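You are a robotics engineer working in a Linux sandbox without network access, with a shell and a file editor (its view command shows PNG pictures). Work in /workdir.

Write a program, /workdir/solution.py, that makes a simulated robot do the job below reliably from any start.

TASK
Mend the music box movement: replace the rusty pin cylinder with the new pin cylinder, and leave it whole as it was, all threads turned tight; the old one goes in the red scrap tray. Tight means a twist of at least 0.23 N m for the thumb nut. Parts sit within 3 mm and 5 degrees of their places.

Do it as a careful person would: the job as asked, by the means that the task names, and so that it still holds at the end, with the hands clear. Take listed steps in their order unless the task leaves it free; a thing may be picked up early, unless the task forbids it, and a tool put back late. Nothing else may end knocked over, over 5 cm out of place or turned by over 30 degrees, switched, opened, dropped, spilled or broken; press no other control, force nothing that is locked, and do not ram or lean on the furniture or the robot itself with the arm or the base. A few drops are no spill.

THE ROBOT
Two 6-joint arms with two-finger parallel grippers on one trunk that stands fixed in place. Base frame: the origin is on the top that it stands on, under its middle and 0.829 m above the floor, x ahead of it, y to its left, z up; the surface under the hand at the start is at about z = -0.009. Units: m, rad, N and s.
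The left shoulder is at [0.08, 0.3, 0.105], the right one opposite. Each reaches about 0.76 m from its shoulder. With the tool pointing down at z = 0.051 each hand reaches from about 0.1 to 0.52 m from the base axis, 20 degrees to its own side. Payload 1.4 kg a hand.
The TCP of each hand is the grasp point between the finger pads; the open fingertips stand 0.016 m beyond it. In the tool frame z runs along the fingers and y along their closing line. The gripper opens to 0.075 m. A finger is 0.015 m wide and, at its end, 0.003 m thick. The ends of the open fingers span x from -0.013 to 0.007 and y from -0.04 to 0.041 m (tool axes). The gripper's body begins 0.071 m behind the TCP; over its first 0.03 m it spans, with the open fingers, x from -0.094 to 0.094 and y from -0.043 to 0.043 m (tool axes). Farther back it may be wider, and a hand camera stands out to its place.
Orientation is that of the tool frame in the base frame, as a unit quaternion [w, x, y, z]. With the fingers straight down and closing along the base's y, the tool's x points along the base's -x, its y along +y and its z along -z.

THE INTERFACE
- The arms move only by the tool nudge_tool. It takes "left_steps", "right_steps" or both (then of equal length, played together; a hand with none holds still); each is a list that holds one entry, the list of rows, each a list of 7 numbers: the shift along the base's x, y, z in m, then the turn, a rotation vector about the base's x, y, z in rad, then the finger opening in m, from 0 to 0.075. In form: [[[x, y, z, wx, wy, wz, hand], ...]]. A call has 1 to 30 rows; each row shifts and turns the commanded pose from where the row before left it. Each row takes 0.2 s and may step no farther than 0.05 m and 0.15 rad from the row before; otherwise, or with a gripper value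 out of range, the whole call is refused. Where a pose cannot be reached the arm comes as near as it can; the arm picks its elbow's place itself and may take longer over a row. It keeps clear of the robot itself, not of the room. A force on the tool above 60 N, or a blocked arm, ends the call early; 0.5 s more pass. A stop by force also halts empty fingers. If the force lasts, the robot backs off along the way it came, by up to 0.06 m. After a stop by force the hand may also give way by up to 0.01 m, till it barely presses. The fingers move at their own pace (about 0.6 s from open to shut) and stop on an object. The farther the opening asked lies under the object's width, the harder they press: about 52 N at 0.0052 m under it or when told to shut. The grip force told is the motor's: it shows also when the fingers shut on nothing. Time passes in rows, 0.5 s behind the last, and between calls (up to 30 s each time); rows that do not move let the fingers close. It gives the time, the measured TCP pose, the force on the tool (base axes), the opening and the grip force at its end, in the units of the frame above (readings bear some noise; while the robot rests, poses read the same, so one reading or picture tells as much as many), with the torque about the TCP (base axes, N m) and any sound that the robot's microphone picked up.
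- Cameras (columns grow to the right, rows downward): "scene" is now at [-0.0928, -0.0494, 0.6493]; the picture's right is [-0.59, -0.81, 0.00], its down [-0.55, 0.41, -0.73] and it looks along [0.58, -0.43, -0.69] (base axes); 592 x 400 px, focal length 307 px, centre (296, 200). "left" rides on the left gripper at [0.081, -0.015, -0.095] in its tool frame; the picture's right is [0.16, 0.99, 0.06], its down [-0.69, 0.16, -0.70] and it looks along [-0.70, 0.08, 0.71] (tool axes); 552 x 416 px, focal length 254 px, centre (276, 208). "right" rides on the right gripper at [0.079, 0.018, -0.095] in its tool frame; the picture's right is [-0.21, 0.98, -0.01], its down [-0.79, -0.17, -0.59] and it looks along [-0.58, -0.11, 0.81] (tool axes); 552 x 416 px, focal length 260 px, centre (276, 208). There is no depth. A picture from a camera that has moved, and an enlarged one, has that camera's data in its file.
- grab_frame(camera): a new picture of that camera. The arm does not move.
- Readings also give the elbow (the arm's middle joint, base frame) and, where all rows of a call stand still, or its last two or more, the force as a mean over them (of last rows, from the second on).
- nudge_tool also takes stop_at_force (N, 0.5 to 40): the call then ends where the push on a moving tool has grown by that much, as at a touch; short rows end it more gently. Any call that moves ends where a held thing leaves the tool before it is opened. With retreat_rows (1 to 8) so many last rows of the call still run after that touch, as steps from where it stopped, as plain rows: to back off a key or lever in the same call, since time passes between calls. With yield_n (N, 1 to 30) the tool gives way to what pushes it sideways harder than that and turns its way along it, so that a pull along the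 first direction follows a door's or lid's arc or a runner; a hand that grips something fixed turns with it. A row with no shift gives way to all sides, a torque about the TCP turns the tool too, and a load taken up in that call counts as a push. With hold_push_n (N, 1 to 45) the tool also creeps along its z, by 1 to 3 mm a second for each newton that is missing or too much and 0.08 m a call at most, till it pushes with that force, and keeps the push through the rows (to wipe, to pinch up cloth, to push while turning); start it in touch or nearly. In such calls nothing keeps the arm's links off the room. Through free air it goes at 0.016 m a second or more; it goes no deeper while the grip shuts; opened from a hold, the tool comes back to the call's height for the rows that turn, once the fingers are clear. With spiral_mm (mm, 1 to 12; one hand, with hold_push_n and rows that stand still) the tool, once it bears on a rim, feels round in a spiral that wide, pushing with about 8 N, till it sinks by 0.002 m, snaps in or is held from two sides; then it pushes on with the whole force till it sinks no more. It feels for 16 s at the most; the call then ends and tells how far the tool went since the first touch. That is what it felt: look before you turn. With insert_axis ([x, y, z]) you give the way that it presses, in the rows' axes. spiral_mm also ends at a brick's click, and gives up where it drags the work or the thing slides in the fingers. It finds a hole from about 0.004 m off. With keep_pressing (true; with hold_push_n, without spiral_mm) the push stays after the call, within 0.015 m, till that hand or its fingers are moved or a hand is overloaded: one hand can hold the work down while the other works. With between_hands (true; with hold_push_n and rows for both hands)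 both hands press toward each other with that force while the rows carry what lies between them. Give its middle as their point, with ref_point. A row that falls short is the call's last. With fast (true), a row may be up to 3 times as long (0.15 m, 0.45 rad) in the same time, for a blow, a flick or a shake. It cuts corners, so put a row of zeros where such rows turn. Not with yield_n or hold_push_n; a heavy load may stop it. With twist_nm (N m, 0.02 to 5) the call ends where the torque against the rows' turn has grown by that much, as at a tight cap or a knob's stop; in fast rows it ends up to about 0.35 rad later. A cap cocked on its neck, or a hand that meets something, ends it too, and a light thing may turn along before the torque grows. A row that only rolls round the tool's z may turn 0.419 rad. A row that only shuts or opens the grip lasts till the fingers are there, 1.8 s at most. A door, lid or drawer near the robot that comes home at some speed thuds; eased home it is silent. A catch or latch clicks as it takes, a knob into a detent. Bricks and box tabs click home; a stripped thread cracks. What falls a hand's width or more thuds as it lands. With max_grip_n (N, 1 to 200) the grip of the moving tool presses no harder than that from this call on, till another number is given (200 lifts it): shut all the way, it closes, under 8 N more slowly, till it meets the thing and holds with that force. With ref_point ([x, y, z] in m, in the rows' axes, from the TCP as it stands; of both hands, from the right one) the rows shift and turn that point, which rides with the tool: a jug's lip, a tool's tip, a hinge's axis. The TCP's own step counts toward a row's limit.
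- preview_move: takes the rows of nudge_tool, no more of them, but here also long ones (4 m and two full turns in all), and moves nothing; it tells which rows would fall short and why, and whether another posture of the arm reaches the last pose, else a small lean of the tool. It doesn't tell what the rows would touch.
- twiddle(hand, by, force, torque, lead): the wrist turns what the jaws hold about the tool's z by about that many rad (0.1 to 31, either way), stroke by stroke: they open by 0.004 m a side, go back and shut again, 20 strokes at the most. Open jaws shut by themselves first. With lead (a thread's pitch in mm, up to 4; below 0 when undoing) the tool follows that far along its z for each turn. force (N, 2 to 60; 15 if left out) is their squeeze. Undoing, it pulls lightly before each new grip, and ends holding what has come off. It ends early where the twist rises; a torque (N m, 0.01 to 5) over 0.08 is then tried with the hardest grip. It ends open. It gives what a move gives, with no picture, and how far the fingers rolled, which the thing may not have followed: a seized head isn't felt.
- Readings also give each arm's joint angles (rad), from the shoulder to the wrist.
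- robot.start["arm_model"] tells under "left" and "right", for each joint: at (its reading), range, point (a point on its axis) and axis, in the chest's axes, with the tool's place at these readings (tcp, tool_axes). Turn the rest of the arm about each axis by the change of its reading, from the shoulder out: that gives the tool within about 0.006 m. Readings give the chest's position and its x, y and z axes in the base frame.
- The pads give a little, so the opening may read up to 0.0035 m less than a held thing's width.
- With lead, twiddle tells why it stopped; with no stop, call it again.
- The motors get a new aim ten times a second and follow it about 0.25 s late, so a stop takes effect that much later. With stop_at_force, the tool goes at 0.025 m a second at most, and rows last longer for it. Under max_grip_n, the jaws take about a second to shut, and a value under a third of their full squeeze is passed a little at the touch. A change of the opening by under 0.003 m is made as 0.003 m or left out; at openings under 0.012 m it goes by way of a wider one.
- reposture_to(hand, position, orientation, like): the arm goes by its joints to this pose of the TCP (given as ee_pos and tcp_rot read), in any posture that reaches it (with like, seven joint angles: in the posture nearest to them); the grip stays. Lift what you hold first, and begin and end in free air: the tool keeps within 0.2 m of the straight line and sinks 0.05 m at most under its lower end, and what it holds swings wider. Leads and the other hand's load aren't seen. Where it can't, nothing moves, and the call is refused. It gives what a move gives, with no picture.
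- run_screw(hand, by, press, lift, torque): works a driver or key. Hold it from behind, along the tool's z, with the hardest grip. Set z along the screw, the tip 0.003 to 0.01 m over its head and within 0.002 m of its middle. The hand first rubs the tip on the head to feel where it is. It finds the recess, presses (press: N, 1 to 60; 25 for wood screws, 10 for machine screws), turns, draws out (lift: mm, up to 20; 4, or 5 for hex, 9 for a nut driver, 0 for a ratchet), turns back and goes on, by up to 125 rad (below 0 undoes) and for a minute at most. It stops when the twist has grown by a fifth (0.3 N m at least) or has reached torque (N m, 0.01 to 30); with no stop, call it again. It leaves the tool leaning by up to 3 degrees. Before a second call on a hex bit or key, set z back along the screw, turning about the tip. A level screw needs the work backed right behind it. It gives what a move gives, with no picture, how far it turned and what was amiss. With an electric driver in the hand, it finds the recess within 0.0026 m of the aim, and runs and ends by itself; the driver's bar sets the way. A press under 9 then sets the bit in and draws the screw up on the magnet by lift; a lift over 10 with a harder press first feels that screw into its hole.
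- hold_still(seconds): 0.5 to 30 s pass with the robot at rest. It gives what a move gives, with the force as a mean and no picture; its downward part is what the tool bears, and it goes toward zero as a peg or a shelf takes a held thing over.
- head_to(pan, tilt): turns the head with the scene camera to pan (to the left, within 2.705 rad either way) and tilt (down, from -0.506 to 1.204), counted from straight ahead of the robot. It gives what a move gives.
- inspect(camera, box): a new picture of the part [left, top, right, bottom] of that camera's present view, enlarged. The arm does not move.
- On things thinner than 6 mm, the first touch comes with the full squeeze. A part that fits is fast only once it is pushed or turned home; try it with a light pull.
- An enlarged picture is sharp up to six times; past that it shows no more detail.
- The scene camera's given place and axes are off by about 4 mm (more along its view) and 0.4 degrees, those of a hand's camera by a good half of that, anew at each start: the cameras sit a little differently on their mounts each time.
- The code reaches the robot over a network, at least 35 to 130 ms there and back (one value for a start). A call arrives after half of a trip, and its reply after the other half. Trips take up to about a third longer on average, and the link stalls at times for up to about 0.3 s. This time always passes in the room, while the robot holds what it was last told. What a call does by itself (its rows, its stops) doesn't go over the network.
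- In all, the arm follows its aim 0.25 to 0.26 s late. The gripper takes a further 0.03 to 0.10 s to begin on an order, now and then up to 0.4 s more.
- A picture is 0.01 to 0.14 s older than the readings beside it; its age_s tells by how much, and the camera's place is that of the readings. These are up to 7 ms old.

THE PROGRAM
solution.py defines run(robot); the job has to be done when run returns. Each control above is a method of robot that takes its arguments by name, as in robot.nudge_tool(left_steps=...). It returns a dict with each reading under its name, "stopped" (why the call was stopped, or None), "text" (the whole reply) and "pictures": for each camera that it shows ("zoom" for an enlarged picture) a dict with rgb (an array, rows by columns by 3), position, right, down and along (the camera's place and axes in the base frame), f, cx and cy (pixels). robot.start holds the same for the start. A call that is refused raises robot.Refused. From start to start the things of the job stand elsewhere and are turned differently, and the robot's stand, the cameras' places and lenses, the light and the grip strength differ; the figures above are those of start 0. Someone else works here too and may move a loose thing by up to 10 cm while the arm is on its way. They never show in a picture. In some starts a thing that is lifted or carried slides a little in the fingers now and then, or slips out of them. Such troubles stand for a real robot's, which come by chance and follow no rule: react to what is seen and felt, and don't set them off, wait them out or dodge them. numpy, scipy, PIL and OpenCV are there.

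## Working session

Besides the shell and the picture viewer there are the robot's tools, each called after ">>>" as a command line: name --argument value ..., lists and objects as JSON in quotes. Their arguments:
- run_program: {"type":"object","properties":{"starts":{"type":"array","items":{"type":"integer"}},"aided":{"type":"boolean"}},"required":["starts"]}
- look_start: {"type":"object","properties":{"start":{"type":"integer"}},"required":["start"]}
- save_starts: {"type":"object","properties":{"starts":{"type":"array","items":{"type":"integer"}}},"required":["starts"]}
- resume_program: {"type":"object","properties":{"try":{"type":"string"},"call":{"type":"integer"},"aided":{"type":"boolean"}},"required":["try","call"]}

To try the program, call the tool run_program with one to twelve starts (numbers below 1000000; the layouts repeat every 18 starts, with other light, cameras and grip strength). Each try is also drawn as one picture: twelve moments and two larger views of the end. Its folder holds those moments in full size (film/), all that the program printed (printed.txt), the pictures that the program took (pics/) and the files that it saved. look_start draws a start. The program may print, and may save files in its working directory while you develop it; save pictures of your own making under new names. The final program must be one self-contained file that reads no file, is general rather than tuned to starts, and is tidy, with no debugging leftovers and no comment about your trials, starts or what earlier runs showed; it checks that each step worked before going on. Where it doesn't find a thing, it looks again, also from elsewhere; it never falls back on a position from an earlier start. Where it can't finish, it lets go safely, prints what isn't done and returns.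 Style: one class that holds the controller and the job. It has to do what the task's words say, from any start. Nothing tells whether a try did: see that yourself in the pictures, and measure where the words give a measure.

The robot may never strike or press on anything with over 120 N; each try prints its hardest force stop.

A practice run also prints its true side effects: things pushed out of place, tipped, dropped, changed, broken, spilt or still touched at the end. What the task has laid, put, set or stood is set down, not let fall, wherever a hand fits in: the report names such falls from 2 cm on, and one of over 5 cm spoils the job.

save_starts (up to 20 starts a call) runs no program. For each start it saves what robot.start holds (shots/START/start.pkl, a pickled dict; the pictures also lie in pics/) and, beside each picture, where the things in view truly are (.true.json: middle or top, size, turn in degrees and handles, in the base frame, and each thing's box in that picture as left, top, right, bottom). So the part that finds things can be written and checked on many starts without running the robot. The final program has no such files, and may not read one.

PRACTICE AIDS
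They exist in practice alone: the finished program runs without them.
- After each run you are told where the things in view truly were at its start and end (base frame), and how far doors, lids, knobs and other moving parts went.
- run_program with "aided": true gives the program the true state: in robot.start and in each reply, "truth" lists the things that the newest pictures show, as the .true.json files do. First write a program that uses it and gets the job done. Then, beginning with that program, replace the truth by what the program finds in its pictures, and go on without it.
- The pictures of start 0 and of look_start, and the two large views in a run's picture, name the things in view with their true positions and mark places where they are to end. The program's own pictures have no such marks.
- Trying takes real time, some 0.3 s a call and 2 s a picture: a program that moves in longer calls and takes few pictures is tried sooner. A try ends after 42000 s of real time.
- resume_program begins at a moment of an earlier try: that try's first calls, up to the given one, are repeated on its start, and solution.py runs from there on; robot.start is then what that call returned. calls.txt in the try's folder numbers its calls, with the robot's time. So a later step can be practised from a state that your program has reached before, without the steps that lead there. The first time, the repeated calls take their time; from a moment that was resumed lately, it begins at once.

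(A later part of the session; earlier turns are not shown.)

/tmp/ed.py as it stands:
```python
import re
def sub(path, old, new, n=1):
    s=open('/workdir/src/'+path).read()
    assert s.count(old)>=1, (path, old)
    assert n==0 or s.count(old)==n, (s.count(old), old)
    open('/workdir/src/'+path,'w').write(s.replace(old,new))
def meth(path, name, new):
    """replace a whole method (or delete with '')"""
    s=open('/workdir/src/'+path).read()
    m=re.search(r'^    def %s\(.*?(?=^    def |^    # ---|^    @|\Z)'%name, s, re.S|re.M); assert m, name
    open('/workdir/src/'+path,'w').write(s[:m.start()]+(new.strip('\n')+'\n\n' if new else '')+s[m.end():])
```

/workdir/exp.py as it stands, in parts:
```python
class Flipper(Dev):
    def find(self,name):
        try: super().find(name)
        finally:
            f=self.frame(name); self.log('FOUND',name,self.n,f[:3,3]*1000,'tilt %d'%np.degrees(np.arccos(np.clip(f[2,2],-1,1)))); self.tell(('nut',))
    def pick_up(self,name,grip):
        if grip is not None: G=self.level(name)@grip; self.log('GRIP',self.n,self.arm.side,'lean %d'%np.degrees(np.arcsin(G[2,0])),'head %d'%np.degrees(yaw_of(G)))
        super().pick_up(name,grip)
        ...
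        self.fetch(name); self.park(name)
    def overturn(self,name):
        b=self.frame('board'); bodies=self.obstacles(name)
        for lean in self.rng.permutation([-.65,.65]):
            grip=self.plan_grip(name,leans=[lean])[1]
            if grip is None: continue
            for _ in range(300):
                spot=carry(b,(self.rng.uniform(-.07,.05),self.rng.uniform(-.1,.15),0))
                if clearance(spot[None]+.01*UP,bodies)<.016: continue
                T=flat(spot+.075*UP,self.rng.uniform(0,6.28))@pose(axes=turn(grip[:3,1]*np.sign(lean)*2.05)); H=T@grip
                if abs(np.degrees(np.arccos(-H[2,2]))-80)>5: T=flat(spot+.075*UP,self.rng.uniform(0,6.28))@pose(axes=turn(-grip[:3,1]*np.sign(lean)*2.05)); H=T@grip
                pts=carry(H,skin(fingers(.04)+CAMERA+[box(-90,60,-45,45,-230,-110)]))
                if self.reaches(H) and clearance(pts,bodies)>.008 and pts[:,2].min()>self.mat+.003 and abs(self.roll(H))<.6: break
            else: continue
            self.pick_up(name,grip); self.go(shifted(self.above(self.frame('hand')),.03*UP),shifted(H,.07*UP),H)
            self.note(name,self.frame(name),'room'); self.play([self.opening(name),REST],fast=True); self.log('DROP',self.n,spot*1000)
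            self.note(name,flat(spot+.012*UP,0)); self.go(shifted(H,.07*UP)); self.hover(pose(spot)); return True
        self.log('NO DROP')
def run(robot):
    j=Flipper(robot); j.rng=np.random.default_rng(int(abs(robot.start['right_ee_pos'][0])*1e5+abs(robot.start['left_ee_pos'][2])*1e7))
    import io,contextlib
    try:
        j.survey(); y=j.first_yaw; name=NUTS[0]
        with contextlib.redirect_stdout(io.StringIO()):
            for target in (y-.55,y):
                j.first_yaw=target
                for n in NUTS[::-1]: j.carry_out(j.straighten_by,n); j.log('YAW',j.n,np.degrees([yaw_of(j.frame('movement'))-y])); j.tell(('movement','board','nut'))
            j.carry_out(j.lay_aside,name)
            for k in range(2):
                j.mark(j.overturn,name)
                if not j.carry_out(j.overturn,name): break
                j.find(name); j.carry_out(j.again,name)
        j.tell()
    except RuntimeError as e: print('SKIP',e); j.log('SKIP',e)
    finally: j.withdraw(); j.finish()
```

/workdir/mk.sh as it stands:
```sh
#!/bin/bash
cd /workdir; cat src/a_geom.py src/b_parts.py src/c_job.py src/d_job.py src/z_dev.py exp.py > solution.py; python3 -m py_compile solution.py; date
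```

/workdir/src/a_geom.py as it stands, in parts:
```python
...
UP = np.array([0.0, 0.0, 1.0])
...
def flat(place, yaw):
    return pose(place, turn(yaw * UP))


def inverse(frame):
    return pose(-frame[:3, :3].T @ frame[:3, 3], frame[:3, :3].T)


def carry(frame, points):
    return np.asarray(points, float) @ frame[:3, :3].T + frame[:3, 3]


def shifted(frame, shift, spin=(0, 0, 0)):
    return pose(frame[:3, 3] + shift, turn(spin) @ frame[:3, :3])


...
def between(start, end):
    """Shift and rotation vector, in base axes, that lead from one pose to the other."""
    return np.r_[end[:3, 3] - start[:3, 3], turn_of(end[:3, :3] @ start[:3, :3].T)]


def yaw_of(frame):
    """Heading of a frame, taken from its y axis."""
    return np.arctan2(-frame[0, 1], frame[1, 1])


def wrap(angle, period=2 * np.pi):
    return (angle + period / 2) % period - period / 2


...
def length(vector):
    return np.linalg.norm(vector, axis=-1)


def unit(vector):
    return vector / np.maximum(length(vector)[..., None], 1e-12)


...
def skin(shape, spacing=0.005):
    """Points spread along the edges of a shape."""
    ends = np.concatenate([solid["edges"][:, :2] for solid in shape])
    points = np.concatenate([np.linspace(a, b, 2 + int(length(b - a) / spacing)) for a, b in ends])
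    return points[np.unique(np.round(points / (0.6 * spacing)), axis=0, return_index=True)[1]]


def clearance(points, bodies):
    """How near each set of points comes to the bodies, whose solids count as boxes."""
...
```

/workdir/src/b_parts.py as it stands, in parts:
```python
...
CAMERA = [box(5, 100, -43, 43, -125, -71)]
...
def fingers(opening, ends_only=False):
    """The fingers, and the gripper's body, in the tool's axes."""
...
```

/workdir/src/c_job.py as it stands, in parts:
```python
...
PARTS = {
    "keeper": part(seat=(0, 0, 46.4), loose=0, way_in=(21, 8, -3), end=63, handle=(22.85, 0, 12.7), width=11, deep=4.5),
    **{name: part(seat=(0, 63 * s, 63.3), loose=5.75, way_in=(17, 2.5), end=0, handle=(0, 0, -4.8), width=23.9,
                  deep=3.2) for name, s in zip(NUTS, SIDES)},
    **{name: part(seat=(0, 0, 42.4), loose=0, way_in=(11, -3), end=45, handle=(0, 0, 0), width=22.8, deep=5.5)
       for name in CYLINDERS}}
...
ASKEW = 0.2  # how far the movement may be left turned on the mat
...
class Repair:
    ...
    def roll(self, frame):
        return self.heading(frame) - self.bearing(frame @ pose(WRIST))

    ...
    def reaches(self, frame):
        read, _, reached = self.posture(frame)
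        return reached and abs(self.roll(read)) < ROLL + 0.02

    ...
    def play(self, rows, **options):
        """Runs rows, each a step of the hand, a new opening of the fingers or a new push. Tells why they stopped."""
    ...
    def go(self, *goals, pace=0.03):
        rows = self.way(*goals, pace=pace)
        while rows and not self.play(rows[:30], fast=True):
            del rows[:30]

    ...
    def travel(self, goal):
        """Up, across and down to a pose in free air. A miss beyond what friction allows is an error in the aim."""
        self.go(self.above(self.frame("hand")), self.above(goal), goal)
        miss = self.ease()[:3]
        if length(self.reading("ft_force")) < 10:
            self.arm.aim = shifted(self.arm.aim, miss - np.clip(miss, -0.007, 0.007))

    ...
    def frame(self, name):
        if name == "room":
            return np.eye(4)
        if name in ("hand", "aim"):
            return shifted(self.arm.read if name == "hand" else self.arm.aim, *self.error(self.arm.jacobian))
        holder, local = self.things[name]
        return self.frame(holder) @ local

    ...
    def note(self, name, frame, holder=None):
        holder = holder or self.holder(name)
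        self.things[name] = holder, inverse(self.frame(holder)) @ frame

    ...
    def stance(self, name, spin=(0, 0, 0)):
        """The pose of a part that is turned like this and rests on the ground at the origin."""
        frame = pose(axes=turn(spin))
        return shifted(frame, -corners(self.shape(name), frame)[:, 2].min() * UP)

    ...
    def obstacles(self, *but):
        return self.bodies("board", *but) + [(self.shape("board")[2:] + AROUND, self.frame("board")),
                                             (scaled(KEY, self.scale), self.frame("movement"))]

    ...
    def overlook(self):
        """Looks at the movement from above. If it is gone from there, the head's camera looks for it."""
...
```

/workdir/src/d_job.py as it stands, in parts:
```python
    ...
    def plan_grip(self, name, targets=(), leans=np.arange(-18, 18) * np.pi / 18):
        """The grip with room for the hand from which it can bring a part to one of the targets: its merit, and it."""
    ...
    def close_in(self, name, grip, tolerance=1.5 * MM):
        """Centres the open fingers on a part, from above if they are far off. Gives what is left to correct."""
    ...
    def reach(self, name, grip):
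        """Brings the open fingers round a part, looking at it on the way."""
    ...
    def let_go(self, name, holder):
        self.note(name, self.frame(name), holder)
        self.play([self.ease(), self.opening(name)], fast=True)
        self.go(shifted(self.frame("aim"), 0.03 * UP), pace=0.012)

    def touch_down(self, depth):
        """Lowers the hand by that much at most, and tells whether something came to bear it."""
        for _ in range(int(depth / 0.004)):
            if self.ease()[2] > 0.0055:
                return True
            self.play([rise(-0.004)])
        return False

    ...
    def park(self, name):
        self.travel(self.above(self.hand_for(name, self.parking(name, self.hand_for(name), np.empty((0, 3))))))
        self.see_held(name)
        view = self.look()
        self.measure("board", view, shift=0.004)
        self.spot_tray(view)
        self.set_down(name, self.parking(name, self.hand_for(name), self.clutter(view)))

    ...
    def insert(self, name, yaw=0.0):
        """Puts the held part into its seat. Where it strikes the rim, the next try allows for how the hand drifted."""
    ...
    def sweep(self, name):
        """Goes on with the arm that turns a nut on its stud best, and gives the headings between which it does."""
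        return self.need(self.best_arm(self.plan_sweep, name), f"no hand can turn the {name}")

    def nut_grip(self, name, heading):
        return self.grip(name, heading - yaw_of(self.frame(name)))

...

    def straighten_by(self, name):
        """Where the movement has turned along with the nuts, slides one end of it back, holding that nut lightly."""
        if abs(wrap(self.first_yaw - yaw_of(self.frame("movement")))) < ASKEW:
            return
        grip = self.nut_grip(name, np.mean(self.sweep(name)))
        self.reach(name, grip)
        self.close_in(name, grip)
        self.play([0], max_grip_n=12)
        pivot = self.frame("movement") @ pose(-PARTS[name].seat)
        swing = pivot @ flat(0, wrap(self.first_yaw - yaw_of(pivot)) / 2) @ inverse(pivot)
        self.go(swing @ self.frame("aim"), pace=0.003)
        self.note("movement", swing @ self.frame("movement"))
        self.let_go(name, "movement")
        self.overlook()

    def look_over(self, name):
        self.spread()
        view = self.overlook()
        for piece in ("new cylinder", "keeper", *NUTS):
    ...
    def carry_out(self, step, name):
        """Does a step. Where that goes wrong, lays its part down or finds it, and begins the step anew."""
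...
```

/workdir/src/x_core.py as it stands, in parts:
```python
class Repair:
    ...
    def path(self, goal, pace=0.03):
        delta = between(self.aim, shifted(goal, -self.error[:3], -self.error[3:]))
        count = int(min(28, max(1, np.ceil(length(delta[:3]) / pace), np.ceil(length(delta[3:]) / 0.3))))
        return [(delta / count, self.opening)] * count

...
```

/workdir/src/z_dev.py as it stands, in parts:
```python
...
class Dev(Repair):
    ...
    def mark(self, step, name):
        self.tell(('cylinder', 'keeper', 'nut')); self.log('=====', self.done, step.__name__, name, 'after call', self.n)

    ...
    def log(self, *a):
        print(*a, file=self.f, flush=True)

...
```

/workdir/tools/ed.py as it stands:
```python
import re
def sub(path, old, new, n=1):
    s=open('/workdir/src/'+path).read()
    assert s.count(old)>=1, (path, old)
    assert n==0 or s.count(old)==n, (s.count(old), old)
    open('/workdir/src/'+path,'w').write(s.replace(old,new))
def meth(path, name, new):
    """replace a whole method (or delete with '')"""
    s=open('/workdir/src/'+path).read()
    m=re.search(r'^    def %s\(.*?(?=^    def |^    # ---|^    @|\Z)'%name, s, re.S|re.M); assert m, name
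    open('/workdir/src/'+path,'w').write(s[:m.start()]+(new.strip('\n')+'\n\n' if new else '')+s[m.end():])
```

>>> run_program --starts '[0,11,5]' --aided true

```text
start 0: the program ran to its end; ended at 238 s after 119 calls; force stops 0; side effects: none; picture: runs/067_start0/film.png
truly, at the start (base frame, m): new pin cylinder middle [0.328, -0.382, 0.022], turned -93.0 degrees; bearing keeper middle [0.32, -0.17, 0.056], turned -82.0 degrees; thumb nut middle [0.302, -0.108, 0.058], turned 149.0 degrees; thumb nut middle [0.32, -0.234, 0.057], turned -82.0 degrees; rusty pin cylinder middle [0.311, -0.171, 0.042], turned -82.0 degrees; hair dryer switch middle [0.348, 0.252, 0.038], turned to -0.0 degrees (shut 0.0, open 50.0); hot roller middle [0.358, 0.309, 0.021], turned 87.0 degrees; nail lamp button middle [0.514, -0.295, 0.1], slid to -0.0 (shut 0.0, open 0.003); hair dryer middle [0.329, 0.22, 0.026], turned -93.0 degrees; cleaner start button middle [0.437, 0.395, 0.016], slid to -0.0 (shut 0.0, open 0.003); nail lamp middle [0.497, -0.239, 0.043], turned -93.0 degrees; roller heater lid middle [0.517, 0.196, 0.092], turned to -0.0 degrees (shut 0.0, open 95.0); repair board middle [0.286, -0.258, 0.008], turned -93.0 degrees; music box movement middle [0.305, -0.172, 0.03], turned -82.0 degrees; ultrasonic cleaner lid middle [0.511, 0.441, 0.09], turned to -0.0 degrees (shut 0.0, open 100.0); roller heater middle [0.518, 0.196, 0.026], turned -93.0 degrees
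truly, at the end (base frame, m): new pin cylinder middle [0.328, -0.382, 0.022], turned -93.0 degrees; bearing keeper middle [0.327, -0.17, 0.056], turned -89.0 degrees; thumb nut middle [0.317, -0.106, 0.058], turned 130.0 degrees; thumb nut middle [0.23, -0.271, 0.005], turned -159.0 degrees; rusty pin cylinder middle [0.317, -0.17, 0.042], turned -89.0 degrees; red scrap tray top [0.231, -0.374, 0.002], turned -93.0 degrees; hair dryer switch middle [0.348, 0.252, 0.038], turned to -0.0 degrees (shut 0.0, open 50.0); hot roller middle [0.358, 0.309, 0.021], turned 87.0 degrees; repair board middle [0.286, -0.258, 0.008], turned -93.0 degrees; hair dryer middle [0.329, 0.22, 0.026], turned -93.0 degrees; cleaner start button middle [0.437, 0.395, 0.016], slid to -0.0 (shut 0.0, open 0.003); roller heater lid middle [0.517, 0.196, 0.092], turned to -0.0 degrees (shut 0.0, open 95.0); music box movement middle [0.312, -0.171, 0.03], turned -89.0 degrees; red scrap tray middle [0.231, -0.374, 0.006], turned -93.0 degrees; ultrasonic cleaner lid middle [0.511, 0.441, 0.09], turned to -0.0 degrees (shut 0.0, open 100.0); roller heater middle [0.518, 0.196, 0.026], turned -93.0 degrees
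truly, parts that move: hair dryer switch turns from 0 (shut) to 50 (open) degrees: -0 at the start, -0 to -0 on the way, -0 at the end; nail lamp button slides from 0 (shut) to 3 (open) mm: -0 at the start, -0 to -0 on the way, -0 at the end; cleaner start button slides from 0 (shut) to 3 (open) mm: -0 at the start, -0 to -0 on the way, -0 at the end; roller heater lid turns from 0 (shut) to 95 (open) degrees: -0 at the start, -0 to -0 on the way, -0 at the end; ultrasonic cleaner lid turns from 0 (shut) to 100 (open) degrees: -0 at the start, -0 to -0 on the way, -0 at the end; wax heat dial turns from 0 (shut) to 140 (open) degrees: 0 at the start, 0 to 0 on the way, 0 at the end; curling wand switch turns from 0 (shut) to 50 (open) degrees: -0 at the start, -0 to -0 on the way, -0 at the end

start 11: the program ran to its end; ended at 225 s after 110 calls; force stops 0; side effects: none; picture: runs/067_start11/film.png
truly, at the start (base frame, m): new pin cylinder middle [0.389, -0.275, 0.014], turned -177.0 degrees; bearing keeper middle [0.381, -0.091, 0.057], turned -95.0 degrees; thumb nut middle [0.378, -0.029, 0.059], turned 129.0 degrees; thumb nut middle [0.366, -0.151, 0.058], turned -95.0 degrees; rusty pin cylinder middle [0.372, -0.09, 0.044], turned -95.0 degrees; red scrap tray top [0.277, -0.292, 0.007], turned -91.0 degrees; hair dryer switch middle [0.368, 0.333, 0.043], turned to -0.0 degrees (shut 0.0, open 50.0); hair dryer middle [0.35, 0.3, 0.031], turned -91.0 degrees; hot roller middle [0.376, 0.39, 0.025], turned 89.0 degrees; roller heater lid middle [0.539, 0.283, 0.097], turned to -0.0 degrees (shut 0.0, open 95.0); roller heater switch middle [0.468, 0.209, 0.023], turned to -0.0 degrees (shut 0.0, open 50.0); red scrap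 tray middle [0.277, -0.292, 0.011], turned -91.0 degrees; roller heater middle [0.54, 0.283, 0.03], turned -91.0 degrees; nail lamp button middle [0.554, -0.207, 0.104], slid to -0.0 (shut 0.0, open 0.003); repair board middle [0.324, -0.18, 0.012], turned -91.0 degrees; curling wand cord middle [0.547, -0.379, 0.044]
truly, at the end (base frame, m): new pin cylinder middle [0.39, -0.275, 0.015], turned -177.0 degrees; bearing keeper middle [0.388, -0.092, 0.057], turned -101.0 degrees; thumb nut middle [0.392, -0.03, 0.059], turned 113.0 degrees; thumb nut middle [0.284, -0.18, 0.009], turned 178.0 degrees; rusty pin cylinder middle [0.38, -0.09, 0.044], turned -102.0 degrees; red scrap tray top [0.277, -0.292, 0.007], turned -91.0 degrees; hair dryer switch middle [0.368, 0.333, 0.043], turned to -0.0 degrees (shut 0.0, open 50.0); hair dryer middle [0.35, 0.3, 0.031], turned -91.0 degrees; hot roller middle [0.376, 0.39, 0.025], turned 89.0 degrees; red scrap tray middle [0.277, -0.292, 0.011], turned -91.0 degrees; roller heater lid middle [0.539, 0.283, 0.097], turned to -0.0 degrees (shut 0.0, open 95.0); roller heater switch middle [0.468, 0.209, 0.023], turned to -0.0 degrees (shut 0.0, open 50.0); roller heater middle [0.54, 0.283, 0.03], turned -91.0 degrees; repair board middle [0.325, -0.18, 0.012], turned -91.0 degrees; curling wand switch middle [0.281, -0.459, 0.04], turned to -0.0 degrees (shut 0.0, open 50.0); cleaner start button middle [0.451, 0.479, 0.02], slid to -0.0 (shut 0.0, open 0.003)
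truly, parts that move: hair dryer switch turns from 0 (shut) to 50 (open) degrees: -0 at the start, -0 to -0 on the way, -0 at the end; roller heater lid turns from 0 (shut) to 95 (open) degrees: -0 at the start, -0 to -0 on the way, -0 at the end; roller heater switch turns from 0 (shut) to 50 (open) degrees: -0 at the start, -0 to -0 on the way, -0 at the end; nail lamp button slides from 0 (shut) to 3 (open) mm: -0 at the start, -0 to -0 on the way, -0 at the end; wax heat dial turns from 0 (shut) to 140 (open) degrees: 0 at the start, 0 to 0 on the way, 0 at the end; cleaner start button slides from 0 (shut) to 3 (open) mm: -0 at the start, -0 to -0 on the way, -0 at the end; curling wand switch turns from 0 (shut) to 50 (open) degrees: -0 at the start, -0 to -0 on the way, -0 at the end

start 5: the program ran to its end; ended at 289 s after 142 calls; force stops 0; side effects: none; picture: runs/067_start5/film.png
truly, at the start (base frame, m): new pin cylinder middle [0.366, -0.299, 0.025], turned -92.0 degrees; bearing keeper middle [0.388, -0.102, 0.06], turned -89.0 degrees; thumb nut middle [0.378, -0.038, 0.062], turned -40.0 degrees; thumb nut middle [0.38, -0.166, 0.06], turned -89.0 degrees; rusty pin cylinder middle [0.379, -0.102, 0.046], turned -89.0 degrees; red scrap tray top [0.269, -0.292, 0.006], turned -92.0 degrees; hair dryer switch middle [0.381, 0.335, 0.042], turned to -0.0 degrees (shut 0.0, open 50.0); hair dryer middle [0.362, 0.303, 0.03], turned -92.0 degrees; hot roller middle [0.39, 0.392, 0.024], turned 88.0 degrees; roller heater switch middle [0.478, 0.208, 0.022], turned to -0.0 degrees (shut 0.0, open 50.0); roller heater lid middle [0.55, 0.28, 0.096], turned to -0.0 degrees (shut 0.0, open 95.0); red scrap tray middle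 [0.269, -0.292, 0.01], turned -92.0 degrees; nail lamp button middle [0.552, -0.21, 0.103], slid to -0.0 (shut 0.0, open 0.003); repair board middle [0.323, -0.176, 0.012], turned -92.0 degrees; curling wand cord middle [0.54, -0.381, 0.043]; roller heater middle [0.551, 0.28, 0.029], turned -92.0 degrees
truly, at the end (base frame, m): new pin cylinder middle [0.367, -0.3, 0.025], turned -92.0 degrees; bearing keeper middle [0.398, -0.102, 0.06], turned -98.0 degrees; thumb nut middle [0.398, -0.038, 0.062], turned -50.0 degrees; thumb nut middle [0.281, -0.076, 0.008], turned 173.0 degrees; rusty pin cylinder middle [0.389, -0.101, 0.046], turned -98.0 degrees; red scrap tray top [0.27, -0.293, 0.006], turned -92.0 degrees; hair dryer switch middle [0.381, 0.335, 0.042], turned to -0.0 degrees (shut 0.0, open 50.0); hair dryer middle [0.362, 0.303, 0.03], turned -92.0 degrees; hot roller middle [0.39, 0.392, 0.024], turned 88.0 degrees; red scrap tray middle [0.27, -0.293, 0.01], turned -92.0 degrees; roller heater switch middle [0.478, 0.208, 0.022], turned to -0.0 degrees (shut 0.0, open 50.0); roller heater lid middle [0.55, 0.28, 0.096], turned to -0.0 degrees (shut 0.0, open 95.0); repair board middle [0.323, -0.176, 0.012], turned -92.0 degrees; roller heater middle [0.551, 0.28, 0.029], turned -92.0 degrees; curling wand switch middle [0.272, -0.454, 0.039], turned to -0.0 degrees (shut 0.0, open 50.0); cleaner start button middle [0.468, 0.479, 0.019], slid to -0.0 (shut 0.0, open 0.003)
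truly, parts that move: hair dryer switch turns from 0 (shut) to 50 (open) degrees: -0 at the start, -0 to -0 on the way, -0 at the end; roller heater switch turns from 0 (shut) to 50 (open) degrees: -0 at the start, -0 to -0 on the way, -0 at the end; roller heater lid turns from 0 (shut) to 95 (open) degrees: -0 at the start, -0 to -0 on the way, -0 at the end; nail lamp button slides from 0 (shut) to 3 (open) mm: -0 at the start, -0 to -0 on the way, -0 at the end; wax heat dial turns from 0 (shut) to 140 (open) degrees: 0 at the start, 0 to 0 on the way, 0 at the end; cleaner start button slides from 0 (shut) to 3 (open) mm: -0 at the start, -0 to -0 on the way, -0 at the end; curling wand switch turns from 0 (shut) to 50 (open) degrees: -0 at the start, -0 to -0 on the way, -0 at the end
```

```bash
cd /workdir && for s in 0 11 5; do echo == $s; ./lg 067_start$s | grep -E "^(YAW|TRUE|DROP|NO DROP|FOUND|GRIP|SKIP|Lookup|=====)" | sed 's/ t0;/;/g' | cut -c1-140; done
```

```text
== 0
YAW 25 [-5.9]
TRUE thumb [318 -107 58] y132; thumb [324 -235 57] y-87; music [315 -171 30] y-87; repai [286 -258 8] y-93;
YAW 38 [-7.6]
TRUE thumb [317 -106 58] y130; thumb [318 -234 57] y-90; music [312 -170 30] y-89; repai [286 -258 8] y-93;
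YAW 38 [-7.6]
TRUE thumb [317 -106 58] y130; thumb [318 -234 57] y-90; music [312 -170 30] y-89; repai [286 -258 8] y-93;
YAW 38 [-7.6]
TRUE thumb [317 -106 58] y130; thumb [318 -234 57] y-90; music [312 -170 30] y-89; repai [286 -258 8] y-93;
TRUE new p [328 -382 22] y-93; beari [327 -170 56] y-89; thumb [317 -106 58] y130; thumb [230 -271 5] y-159; rusty [317 -170 42] y-89;
===== 0 overturn key side nut after call 117
NO DROP
TRUE new p [328 -382 22] y-93; beari [327 -170 56] y-89; thumb [317 -106 58] y130; thumb [230 -271 5] y-159; rusty [317 -170 42] y-89; repai
== 11
YAW 23 [-5.4]
TRUE thumb [393 -30 59] y114; thumb [370 -150 58] y-101; music [376 -89 33] y-101; repai [325 -180 12] y-91;
YAW 33 [-6.1]
TRUE thumb [392 -30 59] y113; thumb [367 -150 58] y-102; music [375 -89 33] y-102; repai [325 -180 12] y-91;
YAW 33 [-6.1]
TRUE thumb [392 -30 59] y113; thumb [367 -150 58] y-102; music [375 -89 33] y-102; repai [325 -180 12] y-91;
YAW 33 [-6.1]
TRUE thumb [392 -30 59] y113; thumb [367 -150 58] y-102; music [375 -89 33] y-102; repai [325 -180 12] y-91;
TRUE new p [390 -275 15] y-177 t4; beari [388 -92 57] y-101; thumb [392 -30 59] y113; thumb [284 -180 9] y178; rusty [380 -90 44] y-102;
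===== 0 overturn key side nut after call 108
NO DROP
TRUE new p [390 -275 15] y-177 t4; beari [388 -92 57] y-101; thumb [392 -30 59] y113; thumb [284 -180 9] y178; rusty [380 -90 44] y-102; rep
== 5
YAW 26 [-8.5]
TRUE thumb [400 -36 62] y-54; thumb [384 -163 60] y-97; music [387 -99 34] y-97; repai [323 -176 12] y-92;
YAW 37 [-11.8]
TRUE thumb [398 -36 62] y-57; thumb [375 -162 60] y-107; music [381 -98 34] y-101; repai [323 -176 12] y-92;
YAW 50 [-11.7]
TRUE thumb [398 -36 62] y-53; thumb [375 -162 60] y-107; music [381 -98 34] y-101; repai [323 -176 12] y-92;
YAW 61 [-9.7]
TRUE thumb [398 -36 62] y-51; thumb [379 -163 60] y-103; music [383 -99 34] y-98; repai [323 -176 12] y-92;
TRUE new p [367 -300 25] y-92; beari [398 -102 60] y-98; thumb [398 -38 62] y-50; thumb [281 -76 8] y173; rusty [389 -101 46] y-98;
===== 0 overturn key side nut after call 140
NO DROP
TRUE new p [367 -300 25] y-92; beari [398 -102 60] y-98; thumb [398 -38 62] y-50; thumb [281 -76 8] y173; rusty [389 -101 46] y-98; music [3
```

```bash
cd /workdir && ./lgs 067_start11 17 33 150; ./lgs 067_start5 44 61 150
```

```text
#17 far side [0.2 -0.6 0] S0.74 hand [-1.4 0.2 6.7]
 #18 g12 r=[0 0 0] [0 0 0] n1 op0 -> [378.3 -28 74.1] [-0.8 -1.4 43.1] F [0 0 0] Mz -0.01 op 22.4 14 
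 #19 r=[32.5 -7.9 -0.1] [1.7 -1.9 -15.8] n12 op0 -> [394.6 -30.3 73.3] [0.3 0.1 28.4] F [4 9 2] Mz 0.11 op 22.4 15 
 #20 r=[-16.3 5.8 -1.4] [-0.1 3.3 1.1] n2 op37 -> [393.3 -29.7 73.2] [0.4 0.3 28.4] F [3 2 1] Mz -0.03 op 36.5 0 
 #21 r=[0 0 30.2] [2.9 -3.5 0] n3 op37 -> [393.3 -29.7 98.5] [2.8 -2.6 28.6] F [3 2 0] Mz -0.06 op 36.5 0 
 #22 r=[-22.8 -54.8 15.8] [-4.6 1.8 8.7] n4 op37 -> [371.1 -81.9 117.8] [-0.8 -0.6 37.1] F [5 3 3] Mz -0.01 op 36.5 0 
#23 movement [-9.9 -1.2 1.7] [-0.1 -0.3 0.8] S0.21 hand [-2.2 -15.8 108.8]
movement [-6.8 2.1 -0.5] [-0.1 -0.3 10.3] S0.67 hand [-6.6 -15 110.9]
YAW 23 [-5.4]
TRUE thumb [393 -30 59] y114 t0; thumb [370 -150 58] y-101 t0; music [376 -89 33] y-101 t0; repai [325 -180 12] y-91 t0;
 #24 r=[-1.6 -65.9 -13.5] [-0.1 -0.2 -8.7] n5 op37 -> [369 -150.1 106.4] [-1.2 -1 28.2] F [-1 0 -1] Mz -0.05 op 36.5 0 
#25 movement [0 -0.9 -1.9] [-0.2 0.2 0.1] S0.73 hand [-39.3 45.6 101.5]
key side [0.5 0 -1] S0.80 hand [-3.2 -2.4 41.5]
 #26 r=[1 -0.5 -32.6] [-0.2 0.2 0.1] n16 op37 -> [370.7 -151.1 74.5] [-1.3 -1.3 28.7] F [1 0 2] Mz 0.01 op 36.5 0 
#27 key side [-0.8 1.3 0] S0.75 hand [-1.8 1 9.8]
 #28 g12 r=[0 0 0] [0 0 0] n1 op0 -> [370.2 -150.6 74.5] [-1.4 -1.2 28.7] F [-2 -1 1] Mz -0.01 op 22.0 13 
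 #29 r=[-27.4 8.4 -0.3] [0.3 -0.4 -13.1] n10 op0 -> [362.6 -148.4 74.7] [-2 -5 15.8] F [8 0 3] Mz 0.13 op 22.4 14 
 #30 r=[19.1 -5.5 1.1] [-0.6 -3.7 0.4] n2 op37 -> [364.9 -149.8 74.3] [-2 -5.5 15.8] F [0 0 0] Mz 0.0 op 37.2 0 
 #31 r=[0 0 30] [0 0 0] n3 op37 -> [361.7 -151.6 98.2] [-2.8 -4.3 15.8] F [-1 0 -2] Mz -0.01 op 37.2 0 
 #32 r=[-11.5 71.5 12.5] [-0.5 4.3 24.1] n5 op37 -> [350.4 -80.2 118.6] [-1.3 -2.1 39.4] F [-4 -4 -1] Mz -0.03 op 37.2 0 
#33 movement [5.6 -6.6 -10.4] [0.1 -0.2 1.2] S0.21 hand [-11.8 -23 124.2]
movement [10.7 -2.9 1.3] [0.3 -0.1 12.4] S0.70* hand [-18.2 -23.2 112.6]
YAW 33 [-6.1]
TRUE thumb [392 -30 59] y113 t0; thumb [367 -150 58] y-102 t0; music [375 -89 33] y-102 t0; repai [325 -180 12] y-91 t0;
YAW 33 [-6.1]
TRUE thumb [392 -30 59] y113 t0; thumb [367 -150 58] y-102 t0; music [375 -89 33] y-102 t0; repai [325 -180 12] y-91 t0;
YAW 33 [-6.1]
TRUE thumb [392 -30 59] y113 t0; thumb [367 -150 58] y-102 t0; music [375 -89 33] y-102 t0; repai [325 -180 12] y-91 t0;
#44 far side [-0.8 0.4 -0.1] S0.69 hand [-0.8 0.8 6.2]
 #45 g12 r=[0 0 0] [0 0 0] n1 op0 -> [398.8 -31.7 75.3] [-0.1 -1.3 -32.6] F [-5 -2 0] Mz -0.02 op 23.4 13 
 #46 r=[-13.4 2.1 0] [-0.1 0 6.1] n5 op0 -> [396.8 -30.1 75.8] [0.4 -2.7 -28.1] F [7 3 2] Mz -0.08 op 23.4 13 
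 #47 r=[11.4 -0.5 -0.1] [0.5 -1.3 -1.7] n2 op38 -> [397.1 -31.7 75.4] [0.2 -2.6 -28.4] F [-4 -3 -2] Mz -0.03 op 38.4 0 
 #48 r=[-0.1 0 30] [0 0 0] n3 op38 -> [398 -31.1 110] [0.7 -3.3 -28.4] F [-2 -1 -1] Mz -0.03 op 38.4 0 
 #49 r=[-38.1 -60.6 10.1] [-2.9 0.7 60.8] n6 op38 -> [361.6 -91.7 113.7] [-0.6 -1 31.9] F [4 3 2] Mz -0.05 op 38.4 0 
#50 movement [6.3 -1.4 0.7] [0.1 -0.2 -5.6] S0.65* hand [-19.8 -14.1 108.6]
movement [6.3 -1.5 0.6] [0.1 -0.2 -5.7] S0.66 hand [-19.7 -14.1 108.6]
YAW 50 [-11.7]
TRUE thumb [398 -36 62] y-53 t0; thumb [375 -162 60] y-107 t0; music [381 -98 34] y-101 t0; repai [323 -176 12] y-92 t0;
 #51 r=[13.6 -67.7 -10.7] [0.1 -0.3 -10.5] n5 op38 -> [373 -156.7 103.4] [-0.4 -1.4 22.1] F [4 3 2] Mz -0.04 op 38.4 0 
#52 movement [2.1 -2.2 -0.6] [-0.1 0.1 -0.3] S0.74 hand [-38 48.9 99.1]
key side [0.3 0 -0.3] S0.78 hand [-1.7 -3.8 36.9]
 #53 r=[2.2 -2 -8.8] [-0.1 0.1 -0.3] n13 op38 -> [374.5 -160.3 96.5] [0 -1.2 22] F [0 -1 0] Mz -0.02 op 38.4 0 
 #54 r=[0.1 -0.1 -22.1] [-0.1 -0.2 0] n14 op38 -> [374.6 -160 75.6] [0.1 -1.6 22] F [-2 0 -1] Mz -0.02 op 38.4 0 
#55 key side [-0.7 0.1 -0.1] S0.74 hand [-0.6 0.2 8.6]
 #56 g12 r=[0 0 0] [0 0 0] n1 op0 -> [374.5 -159.9 75.7] [0.1 -1.6 22] F [-1 -1 0] Mz -0.04 op 23.0 11 
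 #57 r=[13.1 -1.9 0.1] [-0.2 0 6] n5 op0 -> [380 -161.7 75.3] [0 -0.7 26.5] F [-6 1 0] Mz -0.14 op 23.0 12 
 #58 r=[-7.7 0.4 0.1] [0.1 0.9 -1.5] n2 op38 -> [379.3 -161.5 75.6] [0 -0.6 26.3] F [-2 1 -1] Mz 0.01 op 38.1 0 
 #59 r=[-0.1 0 30] [0 0 0] n3 op38 -> [379.2 -161.7 102.2] [0 -0.4 26.3] F [4 3 0] Mz -0.06 op 38.1 0 
 #60 r=[-7.2 66.2 10.6] [0 -0.9 4.4] n5 op38 -> [372.6 -97.2 118.4] [0.8 -1.7 30.6] F [-5 -3 -2] Mz 0.04 op 38.1 0 
#61 movement [-5.4 1.6 0] [-0.1 0.1 -3.6] S0.69* hand [-12 -7.5 113.8]
YAW 61 [-9.7]
TRUE thumb [398 -36 62] y-51 t0; thumb [379 -163 60] y-103 t0; music [383 -99 34] y-98 t0; repai [323 -176 12] y-92 t0;
```

```bash
cd /workdir && python3 - <<'E'
import sys; sys.path.insert(0,'tools')
from ed import *
meth('d_job.py','straighten_by','''
    def straighten_by(self, name):
        """Where the movement has turned along with the nuts, drags one end of it back, holding that nut lightly."""
        askew = wrap(self.first_yaw - yaw_of(self.frame("movement")))
        if abs(askew) < ASKEW:
            return
        grip = self.nut_grip(name, np.mean(self.sweep(name)))
        self.reach(name, grip)
        self.close_in(name, grip)
        self.play([0], max_grip_n=12)
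        way, start = self.frame("movement")[:3, :3] @ np.cross(askew * UP, PARTS[name].seat), self.arm.read
        for _ in range(int(length(way) / 0.005) + 6):
            if between(start, self.arm.read)[:3] @ unit(way) < length(way):
                self.play([np.r_[0.005 * unit(way), 0, 0, 0]])
        self.note("movement", shifted(self.frame("movement"), way / 2, askew / 2 * UP))
        self.let_go(name, "movement")
        self.overlook()
''')
s=open('exp_flip.py').read()
a=s.index("    def overturn"); b=s.index("def run")
s=s[:a]+'''    def overturn(self,name):
        b=self.frame('board'); bodies=self.obstacles(name); z=self.frame(name)[2,2]
        if z<-.5: return True
        grip=self.plan_grip(name,leans=[-.65,.65] if z>.5 else [-2.1,2.1])[1]
        if grip is None: self.log('NO DROP'); return
        self.pick_up(name,grip); grip=inverse(self.things[name][1]); pivot=grip[:3,1]
        lean=np.arctan2(np.cross(grip[:3,2],pivot)[2],-grip[2,2]); stance=self.stance(name,(lean+np.sign(lean)*.7)*pivot)
        for _ in range(600):
            spot=carry(b,(self.rng.uniform(-.07,.07),self.rng.uniform(-.1,.15),0))
            if clearance(spot[None]+.01*UP,bodies)<(.035 if z>.5 else .018): continue
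            T=flat(spot,self.rng.uniform(0,6.28))@stance; H=T@grip
            if self.reaches(H) and clearance(carry(H,skin(fingers(.04)+CAMERA)),bodies)>.003 and abs(self.roll(H))<1.6: break
        else: self.log('NO DROP'); self.park(name); return
        self.travel(shifted(H,.016*UP)); self.go(shifted(H,-.004*UP),pace=.004); self.touch_down(.02); self.let_go(name,'room'); self.log('DROP',self.n,spot*1000)
        raise LookupError('turned')
'''+s[b:]
s=s.replace("j.find(name); j.carry_out(j.again,name)","j.mark(j.again,name); j.carry_out(j.again,name)")
open('exp_flip.py','w').write(s)
E
cp exp_flip.py exp.py && ./mk.sh
```

```text
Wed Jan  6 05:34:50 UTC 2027
```

>>> run_program --starts '[18,11,7]' --aided true

```text
start 18: the program ran to its end; ended at 283 s after 166 calls; force stops 0; side effects: none; picture: runs/068_start18/film.png
truly, at the start (base frame, m): new pin cylinder middle [0.328, -0.382, 0.022], turned -93.0 degrees; bearing keeper middle [0.32, -0.17, 0.056], turned -82.0 degrees; thumb nut middle [0.302, -0.108, 0.058], turned 149.0 degrees; thumb nut middle [0.32, -0.234, 0.057], turned -82.0 degrees; rusty pin cylinder middle [0.311, -0.171, 0.042], turned -82.0 degrees; hair dryer switch middle [0.348, 0.252, 0.038], turned to -0.0 degrees (shut 0.0, open 50.0); hot roller middle [0.358, 0.309, 0.021], turned 87.0 degrees; nail lamp button middle [0.514, -0.295, 0.1], slid to -0.0 (shut 0.0, open 0.003); hair dryer middle [0.329, 0.22, 0.026], turned -93.0 degrees; cleaner start button middle [0.437, 0.395, 0.016], slid to -0.0 (shut 0.0, open 0.003); nail lamp middle [0.497, -0.239, 0.043], turned -93.0 degrees; roller heater lid middle [0.517, 0.196, 0.092], turned to -0.0 degrees (shut 0.0, open 95.0); repair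 board middle [0.286, -0.258, 0.008], turned -93.0 degrees; music box movement middle [0.305, -0.172, 0.03], turned -82.0 degrees; ultrasonic cleaner lid middle [0.511, 0.441, 0.09], turned to -0.0 degrees (shut 0.0, open 100.0); roller heater middle [0.518, 0.196, 0.026], turned -93.0 degrees
truly, at the end (base frame, m): new pin cylinder middle [0.328, -0.382, 0.022], turned -93.0 degrees; bearing keeper middle [0.314, -0.157, 0.056], turned -93.0 degrees; thumb nut middle [0.308, -0.093, 0.058], turned 140.0 degrees; thumb nut middle [0.228, -0.108, 0.005], turned -140.0 degrees; rusty pin cylinder middle [0.305, -0.156, 0.042], turned -93.0 degrees; red scrap tray top [0.231, -0.374, 0.002], turned -93.0 degrees; hair dryer switch middle [0.348, 0.252, 0.038], turned to -0.0 degrees (shut 0.0, open 50.0); hot roller middle [0.358, 0.309, 0.021], turned 87.0 degrees; hair dryer middle [0.329, 0.22, 0.026], turned -93.0 degrees; cleaner start button middle [0.437, 0.395, 0.016], slid to -0.0 (shut 0.0, open 0.003); repair board middle [0.285, -0.258, 0.008], turned -93.0 degrees; roller heater lid middle [0.517, 0.196, 0.092], turned to -0.0 degrees (shut 0.0, open 95.0); red scrap tray middle [0.231, -0.374, 0.006], turned -93.0 degrees; ultrasonic cleaner lid middle [0.511, 0.441, 0.09], turned to -0.0 degrees (shut 0.0, open 100.0); roller heater middle [0.518, 0.196, 0.026], turned -93.0 degrees; nail lamp button middle [0.514, -0.295, 0.1], slid to -0.0 (shut 0.0, open 0.003)
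truly, parts that move: hair dryer switch turns from 0 (shut) to 50 (open) degrees: -0 at the start, -0 to -0 on the way, -0 at the end; nail lamp button slides from 0 (shut) to 3 (open) mm: -0 at the start, -0 to -0 on the way, -0 at the end; cleaner start button slides from 0 (shut) to 3 (open) mm: -0 at the start, -0 to -0 on the way, -0 at the end; roller heater lid turns from 0 (shut) to 95 (open) degrees: -0 at the start, -0 to -0 on the way, -0 at the end; ultrasonic cleaner lid turns from 0 (shut) to 100 (open) degrees: -0 at the start, -0 to -0 on the way, -0 at the end; wax heat dial turns from 0 (shut) to 140 (open) degrees: 0 at the start, 0 to 0 on the way, 0 at the end; curling wand switch turns from 0 (shut) to 50 (open) degrees: -0 at the start, -0 to -0 on the way, -0 at the end

start 11: the program ran to its end; ended at 1173 s after 652 calls; force stops 0; side effects: music board was pushed out of place; picture: runs/068_start11/film.png
truly, at the start (base frame, m): new pin cylinder middle [0.389, -0.275, 0.014], turned -177.0 degrees; bearing keeper middle [0.381, -0.091, 0.057], turned -95.0 degrees; thumb nut middle [0.378, -0.029, 0.059], turned 129.0 degrees; thumb nut middle [0.366, -0.151, 0.058], turned -95.0 degrees; rusty pin cylinder middle [0.372, -0.09, 0.044], turned -95.0 degrees; red scrap tray top [0.277, -0.292, 0.007], turned -91.0 degrees; hair dryer switch middle [0.368, 0.333, 0.043], turned to -0.0 degrees (shut 0.0, open 50.0); hair dryer middle [0.35, 0.3, 0.031], turned -91.0 degrees; hot roller middle [0.376, 0.39, 0.025], turned 89.0 degrees; roller heater lid middle [0.539, 0.283, 0.097], turned to -0.0 degrees (shut 0.0, open 95.0); roller heater switch middle [0.468, 0.209, 0.023], turned to -0.0 degrees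 (shut 0.0, open 50.0); red scrap tray middle [0.277, -0.292, 0.011], turned -91.0 degrees; roller heater middle [0.54, 0.283, 0.03], turned -91.0 degrees; nail lamp button middle [0.554, -0.207, 0.104], slid to -0.0 (shut 0.0, open 0.003); repair board middle [0.324, -0.18, 0.012], turned -91.0 degrees; curling wand cord middle [0.547, -0.379, 0.044]
truly, at the end (base frame, m): new pin cylinder middle [0.443, -0.138, 0.014], turned -172.0 degrees; bearing keeper middle [0.396, 0.054, 0.057], turned -96.0 degrees; thumb nut middle [0.394, 0.115, 0.059], turned 132.0 degrees; thumb nut middle [0.381, -0.246, 0.001], turned 11.0 degrees; rusty pin cylinder middle [0.388, 0.054, 0.044], turned -96.0 degrees; red scrap tray top [0.317, -0.169, 0.007], turned -84.0 degrees; hair dryer switch middle [0.368, 0.333, 0.043], turned to -0.0 degrees (shut 0.0, open 50.0); hair dryer middle [0.35, 0.3, 0.031], turned -91.0 degrees; hot roller middle [0.376, 0.39, 0.025], turned 89.0 degrees; roller heater lid middle [0.539, 0.283, 0.097], turned to -0.0 degrees (shut 0.0, open 95.0); roller heater switch middle [0.468, 0.209, 0.023], turned to -0.0 degrees (shut 0.0, open 50.0); roller heater middle [0.54, 0.283, 0.03], turned -91.0 degrees; red scrap tray middle [0.317, -0.169, 0.011], turned -84.0 degrees; curling wand switch middle [0.281, -0.459, 0.04], turned to -0.0 degrees (shut 0.0, open 50.0); cleaner start button middle [0.451, 0.479, 0.02], slid to -0.0 (shut 0.0, open 0.003); rechargeable cell middle [0.372, -0.482, 0.004], turned -94.0 degrees
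truly, parts that move: hair dryer switch turns from 0 (shut) to 50 (open) degrees: -0 at the start, -0 to -0 on the way, -0 at the end; roller heater lid turns from 0 (shut) to 95 (open) degrees: -0 at the start, -0 to -0 on the way, -0 at the end; roller heater switch turns from 0 (shut) to 50 (open) degrees: -0 at the start, -0 to -0 on the way, -0 at the end; nail lamp button slides from 0 (shut) to 3 (open) mm: -0 at the start, -0 to -0 on the way, -0 at the end; wax heat dial turns from 0 (shut) to 140 (open) degrees: 0 at the start, 0 to 0 on the way, 0 at the end; cleaner start button slides from 0 (shut) to 3 (open) mm: -0 at the start, -0 to -0 on the way, -0 at the end; curling wand switch turns from 0 (shut) to 50 (open) degrees: -0 at the start, -0 to -0 on the way, -0 at the end
SKIP every try with the key side nut failed

start 7: the program ran to its end; ended at 932 s after 641 calls; force stops 0; side effects: none; picture: runs/068_start7/film.png
truly, at the start (base frame, m): new pin cylinder middle [0.335, -0.4, 0.03], turned -92.0 degrees; bearing keeper middle [0.343, -0.2, 0.064], turned -92.0 degrees; thumb nut middle [0.336, -0.137, 0.065], turned -171.0 degrees; thumb nut middle [0.333, -0.263, 0.065], turned -92.0 degrees; rusty pin cylinder middle [0.334, -0.2, 0.05], turned -92.0 degrees; hot roller middle [0.363, 0.298, 0.03], turned 106.0 degrees; hair dryer switch middle [0.344, 0.232, 0.047], turned to -0.0 degrees (shut 0.0, open 50.0); nail lamp button middle [0.52, -0.311, 0.108], slid to -0.0 (shut 0.0, open 0.003); cleaner start button middle [0.429, 0.376, 0.025], slid to -0.0 (shut 0.0, open 0.003); nail lamp middle [0.502, -0.256, 0.052], turned -92.0 degrees; music box movement middle [0.329, -0.2, 0.039], turned -92.0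 degrees; hair dryer middle [0.325, 0.199, 0.035], turned -92.0 degrees; repair board middle [0.291, -0.28, 0.017], turned -92.0 degrees; roller heater lid middle [0.514, 0.179, 0.101], turned to -0.0 degrees (shut 0.0, open 95.0); ultrasonic cleaner lid middle [0.502, 0.424, 0.099], turned to -0.0 degrees (shut 0.0, open 100.0); hair dryer cord middle [0.566, 0.324, 0.055]
truly, at the end (base frame, m): new pin cylinder middle [0.334, -0.405, 0.03], turned -92.0 degrees; bearing keeper middle [0.353, -0.181, 0.064], turned -99.0 degrees; thumb nut middle [0.352, -0.118, 0.065], turned -173.0 degrees; thumb nut middle [0.249, -0.284, 0.013], turned -46.0 degrees; rusty pin cylinder middle [0.343, -0.181, 0.05], turned -98.0 degrees; red scrap tray top [0.24, -0.396, 0.011], turned -92.0 degrees; hot roller middle [0.363, 0.298, 0.03], turned 106.0 degrees; hair dryer switch middle [0.344, 0.232, 0.047], turned to -0.0 degrees (shut 0.0, open 50.0); cleaner start button middle [0.429, 0.376, 0.025], slid to -0.0 (shut 0.0, open 0.003); repair board middle [0.291, -0.284, 0.017], turned -92.0 degrees; hair dryer middle [0.325, 0.199, 0.035], turned -92.0 degrees; roller heater lid middle [0.514, 0.179, 0.101], turned to -0.0 degrees (shut 0.0, open 95.0); ultrasonic cleaner lid middle [0.502, 0.424, 0.099], turned to -0.0 degrees (shut 0.0, open 100.0); music box movement middle [0.338, -0.18, 0.039], turned -98.0 degrees; red scrap tray middle [0.24, -0.396, 0.015], turned -92.0 degrees; hair dryer cord middle [0.566, 0.324, 0.055]
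truly, parts that move: hair dryer switch turns from 0 (shut) to 50 (open) degrees: -0 at the start, -0 to -0 on the way, -0 at the end; nail lamp button slides from 0 (shut) to 3 (open) mm: -0 at the start, -0 to -0 on the way, -0 at the end; cleaner start button slides from 0 (shut) to 3 (open) mm: -0 at the start, -0 to -0 on the way, -0 at the end; roller heater lid turns from 0 (shut) to 95 (open) degrees: -0 at the start, -0 to -0 on the way, -0 at the end; ultrasonic cleaner lid turns from 0 (shut) to 100 (open) degrees: -0 at the start, -0 to -0 on the way, -0 at the end; wax heat dial turns from 0 (shut) to 140 (open) degrees: 0 at the start, 0 to 0 on the way, 0 at the end; curling wand switch turns from 0 (shut) to 50 (open) degrees: -0 at the start, -0 to -0 on the way, -0 at the end; roller heater switch turns from 0 (shut) to 50 (open) degrees: -0 at the start, -0 to -0 on the way, -0 at the end
```

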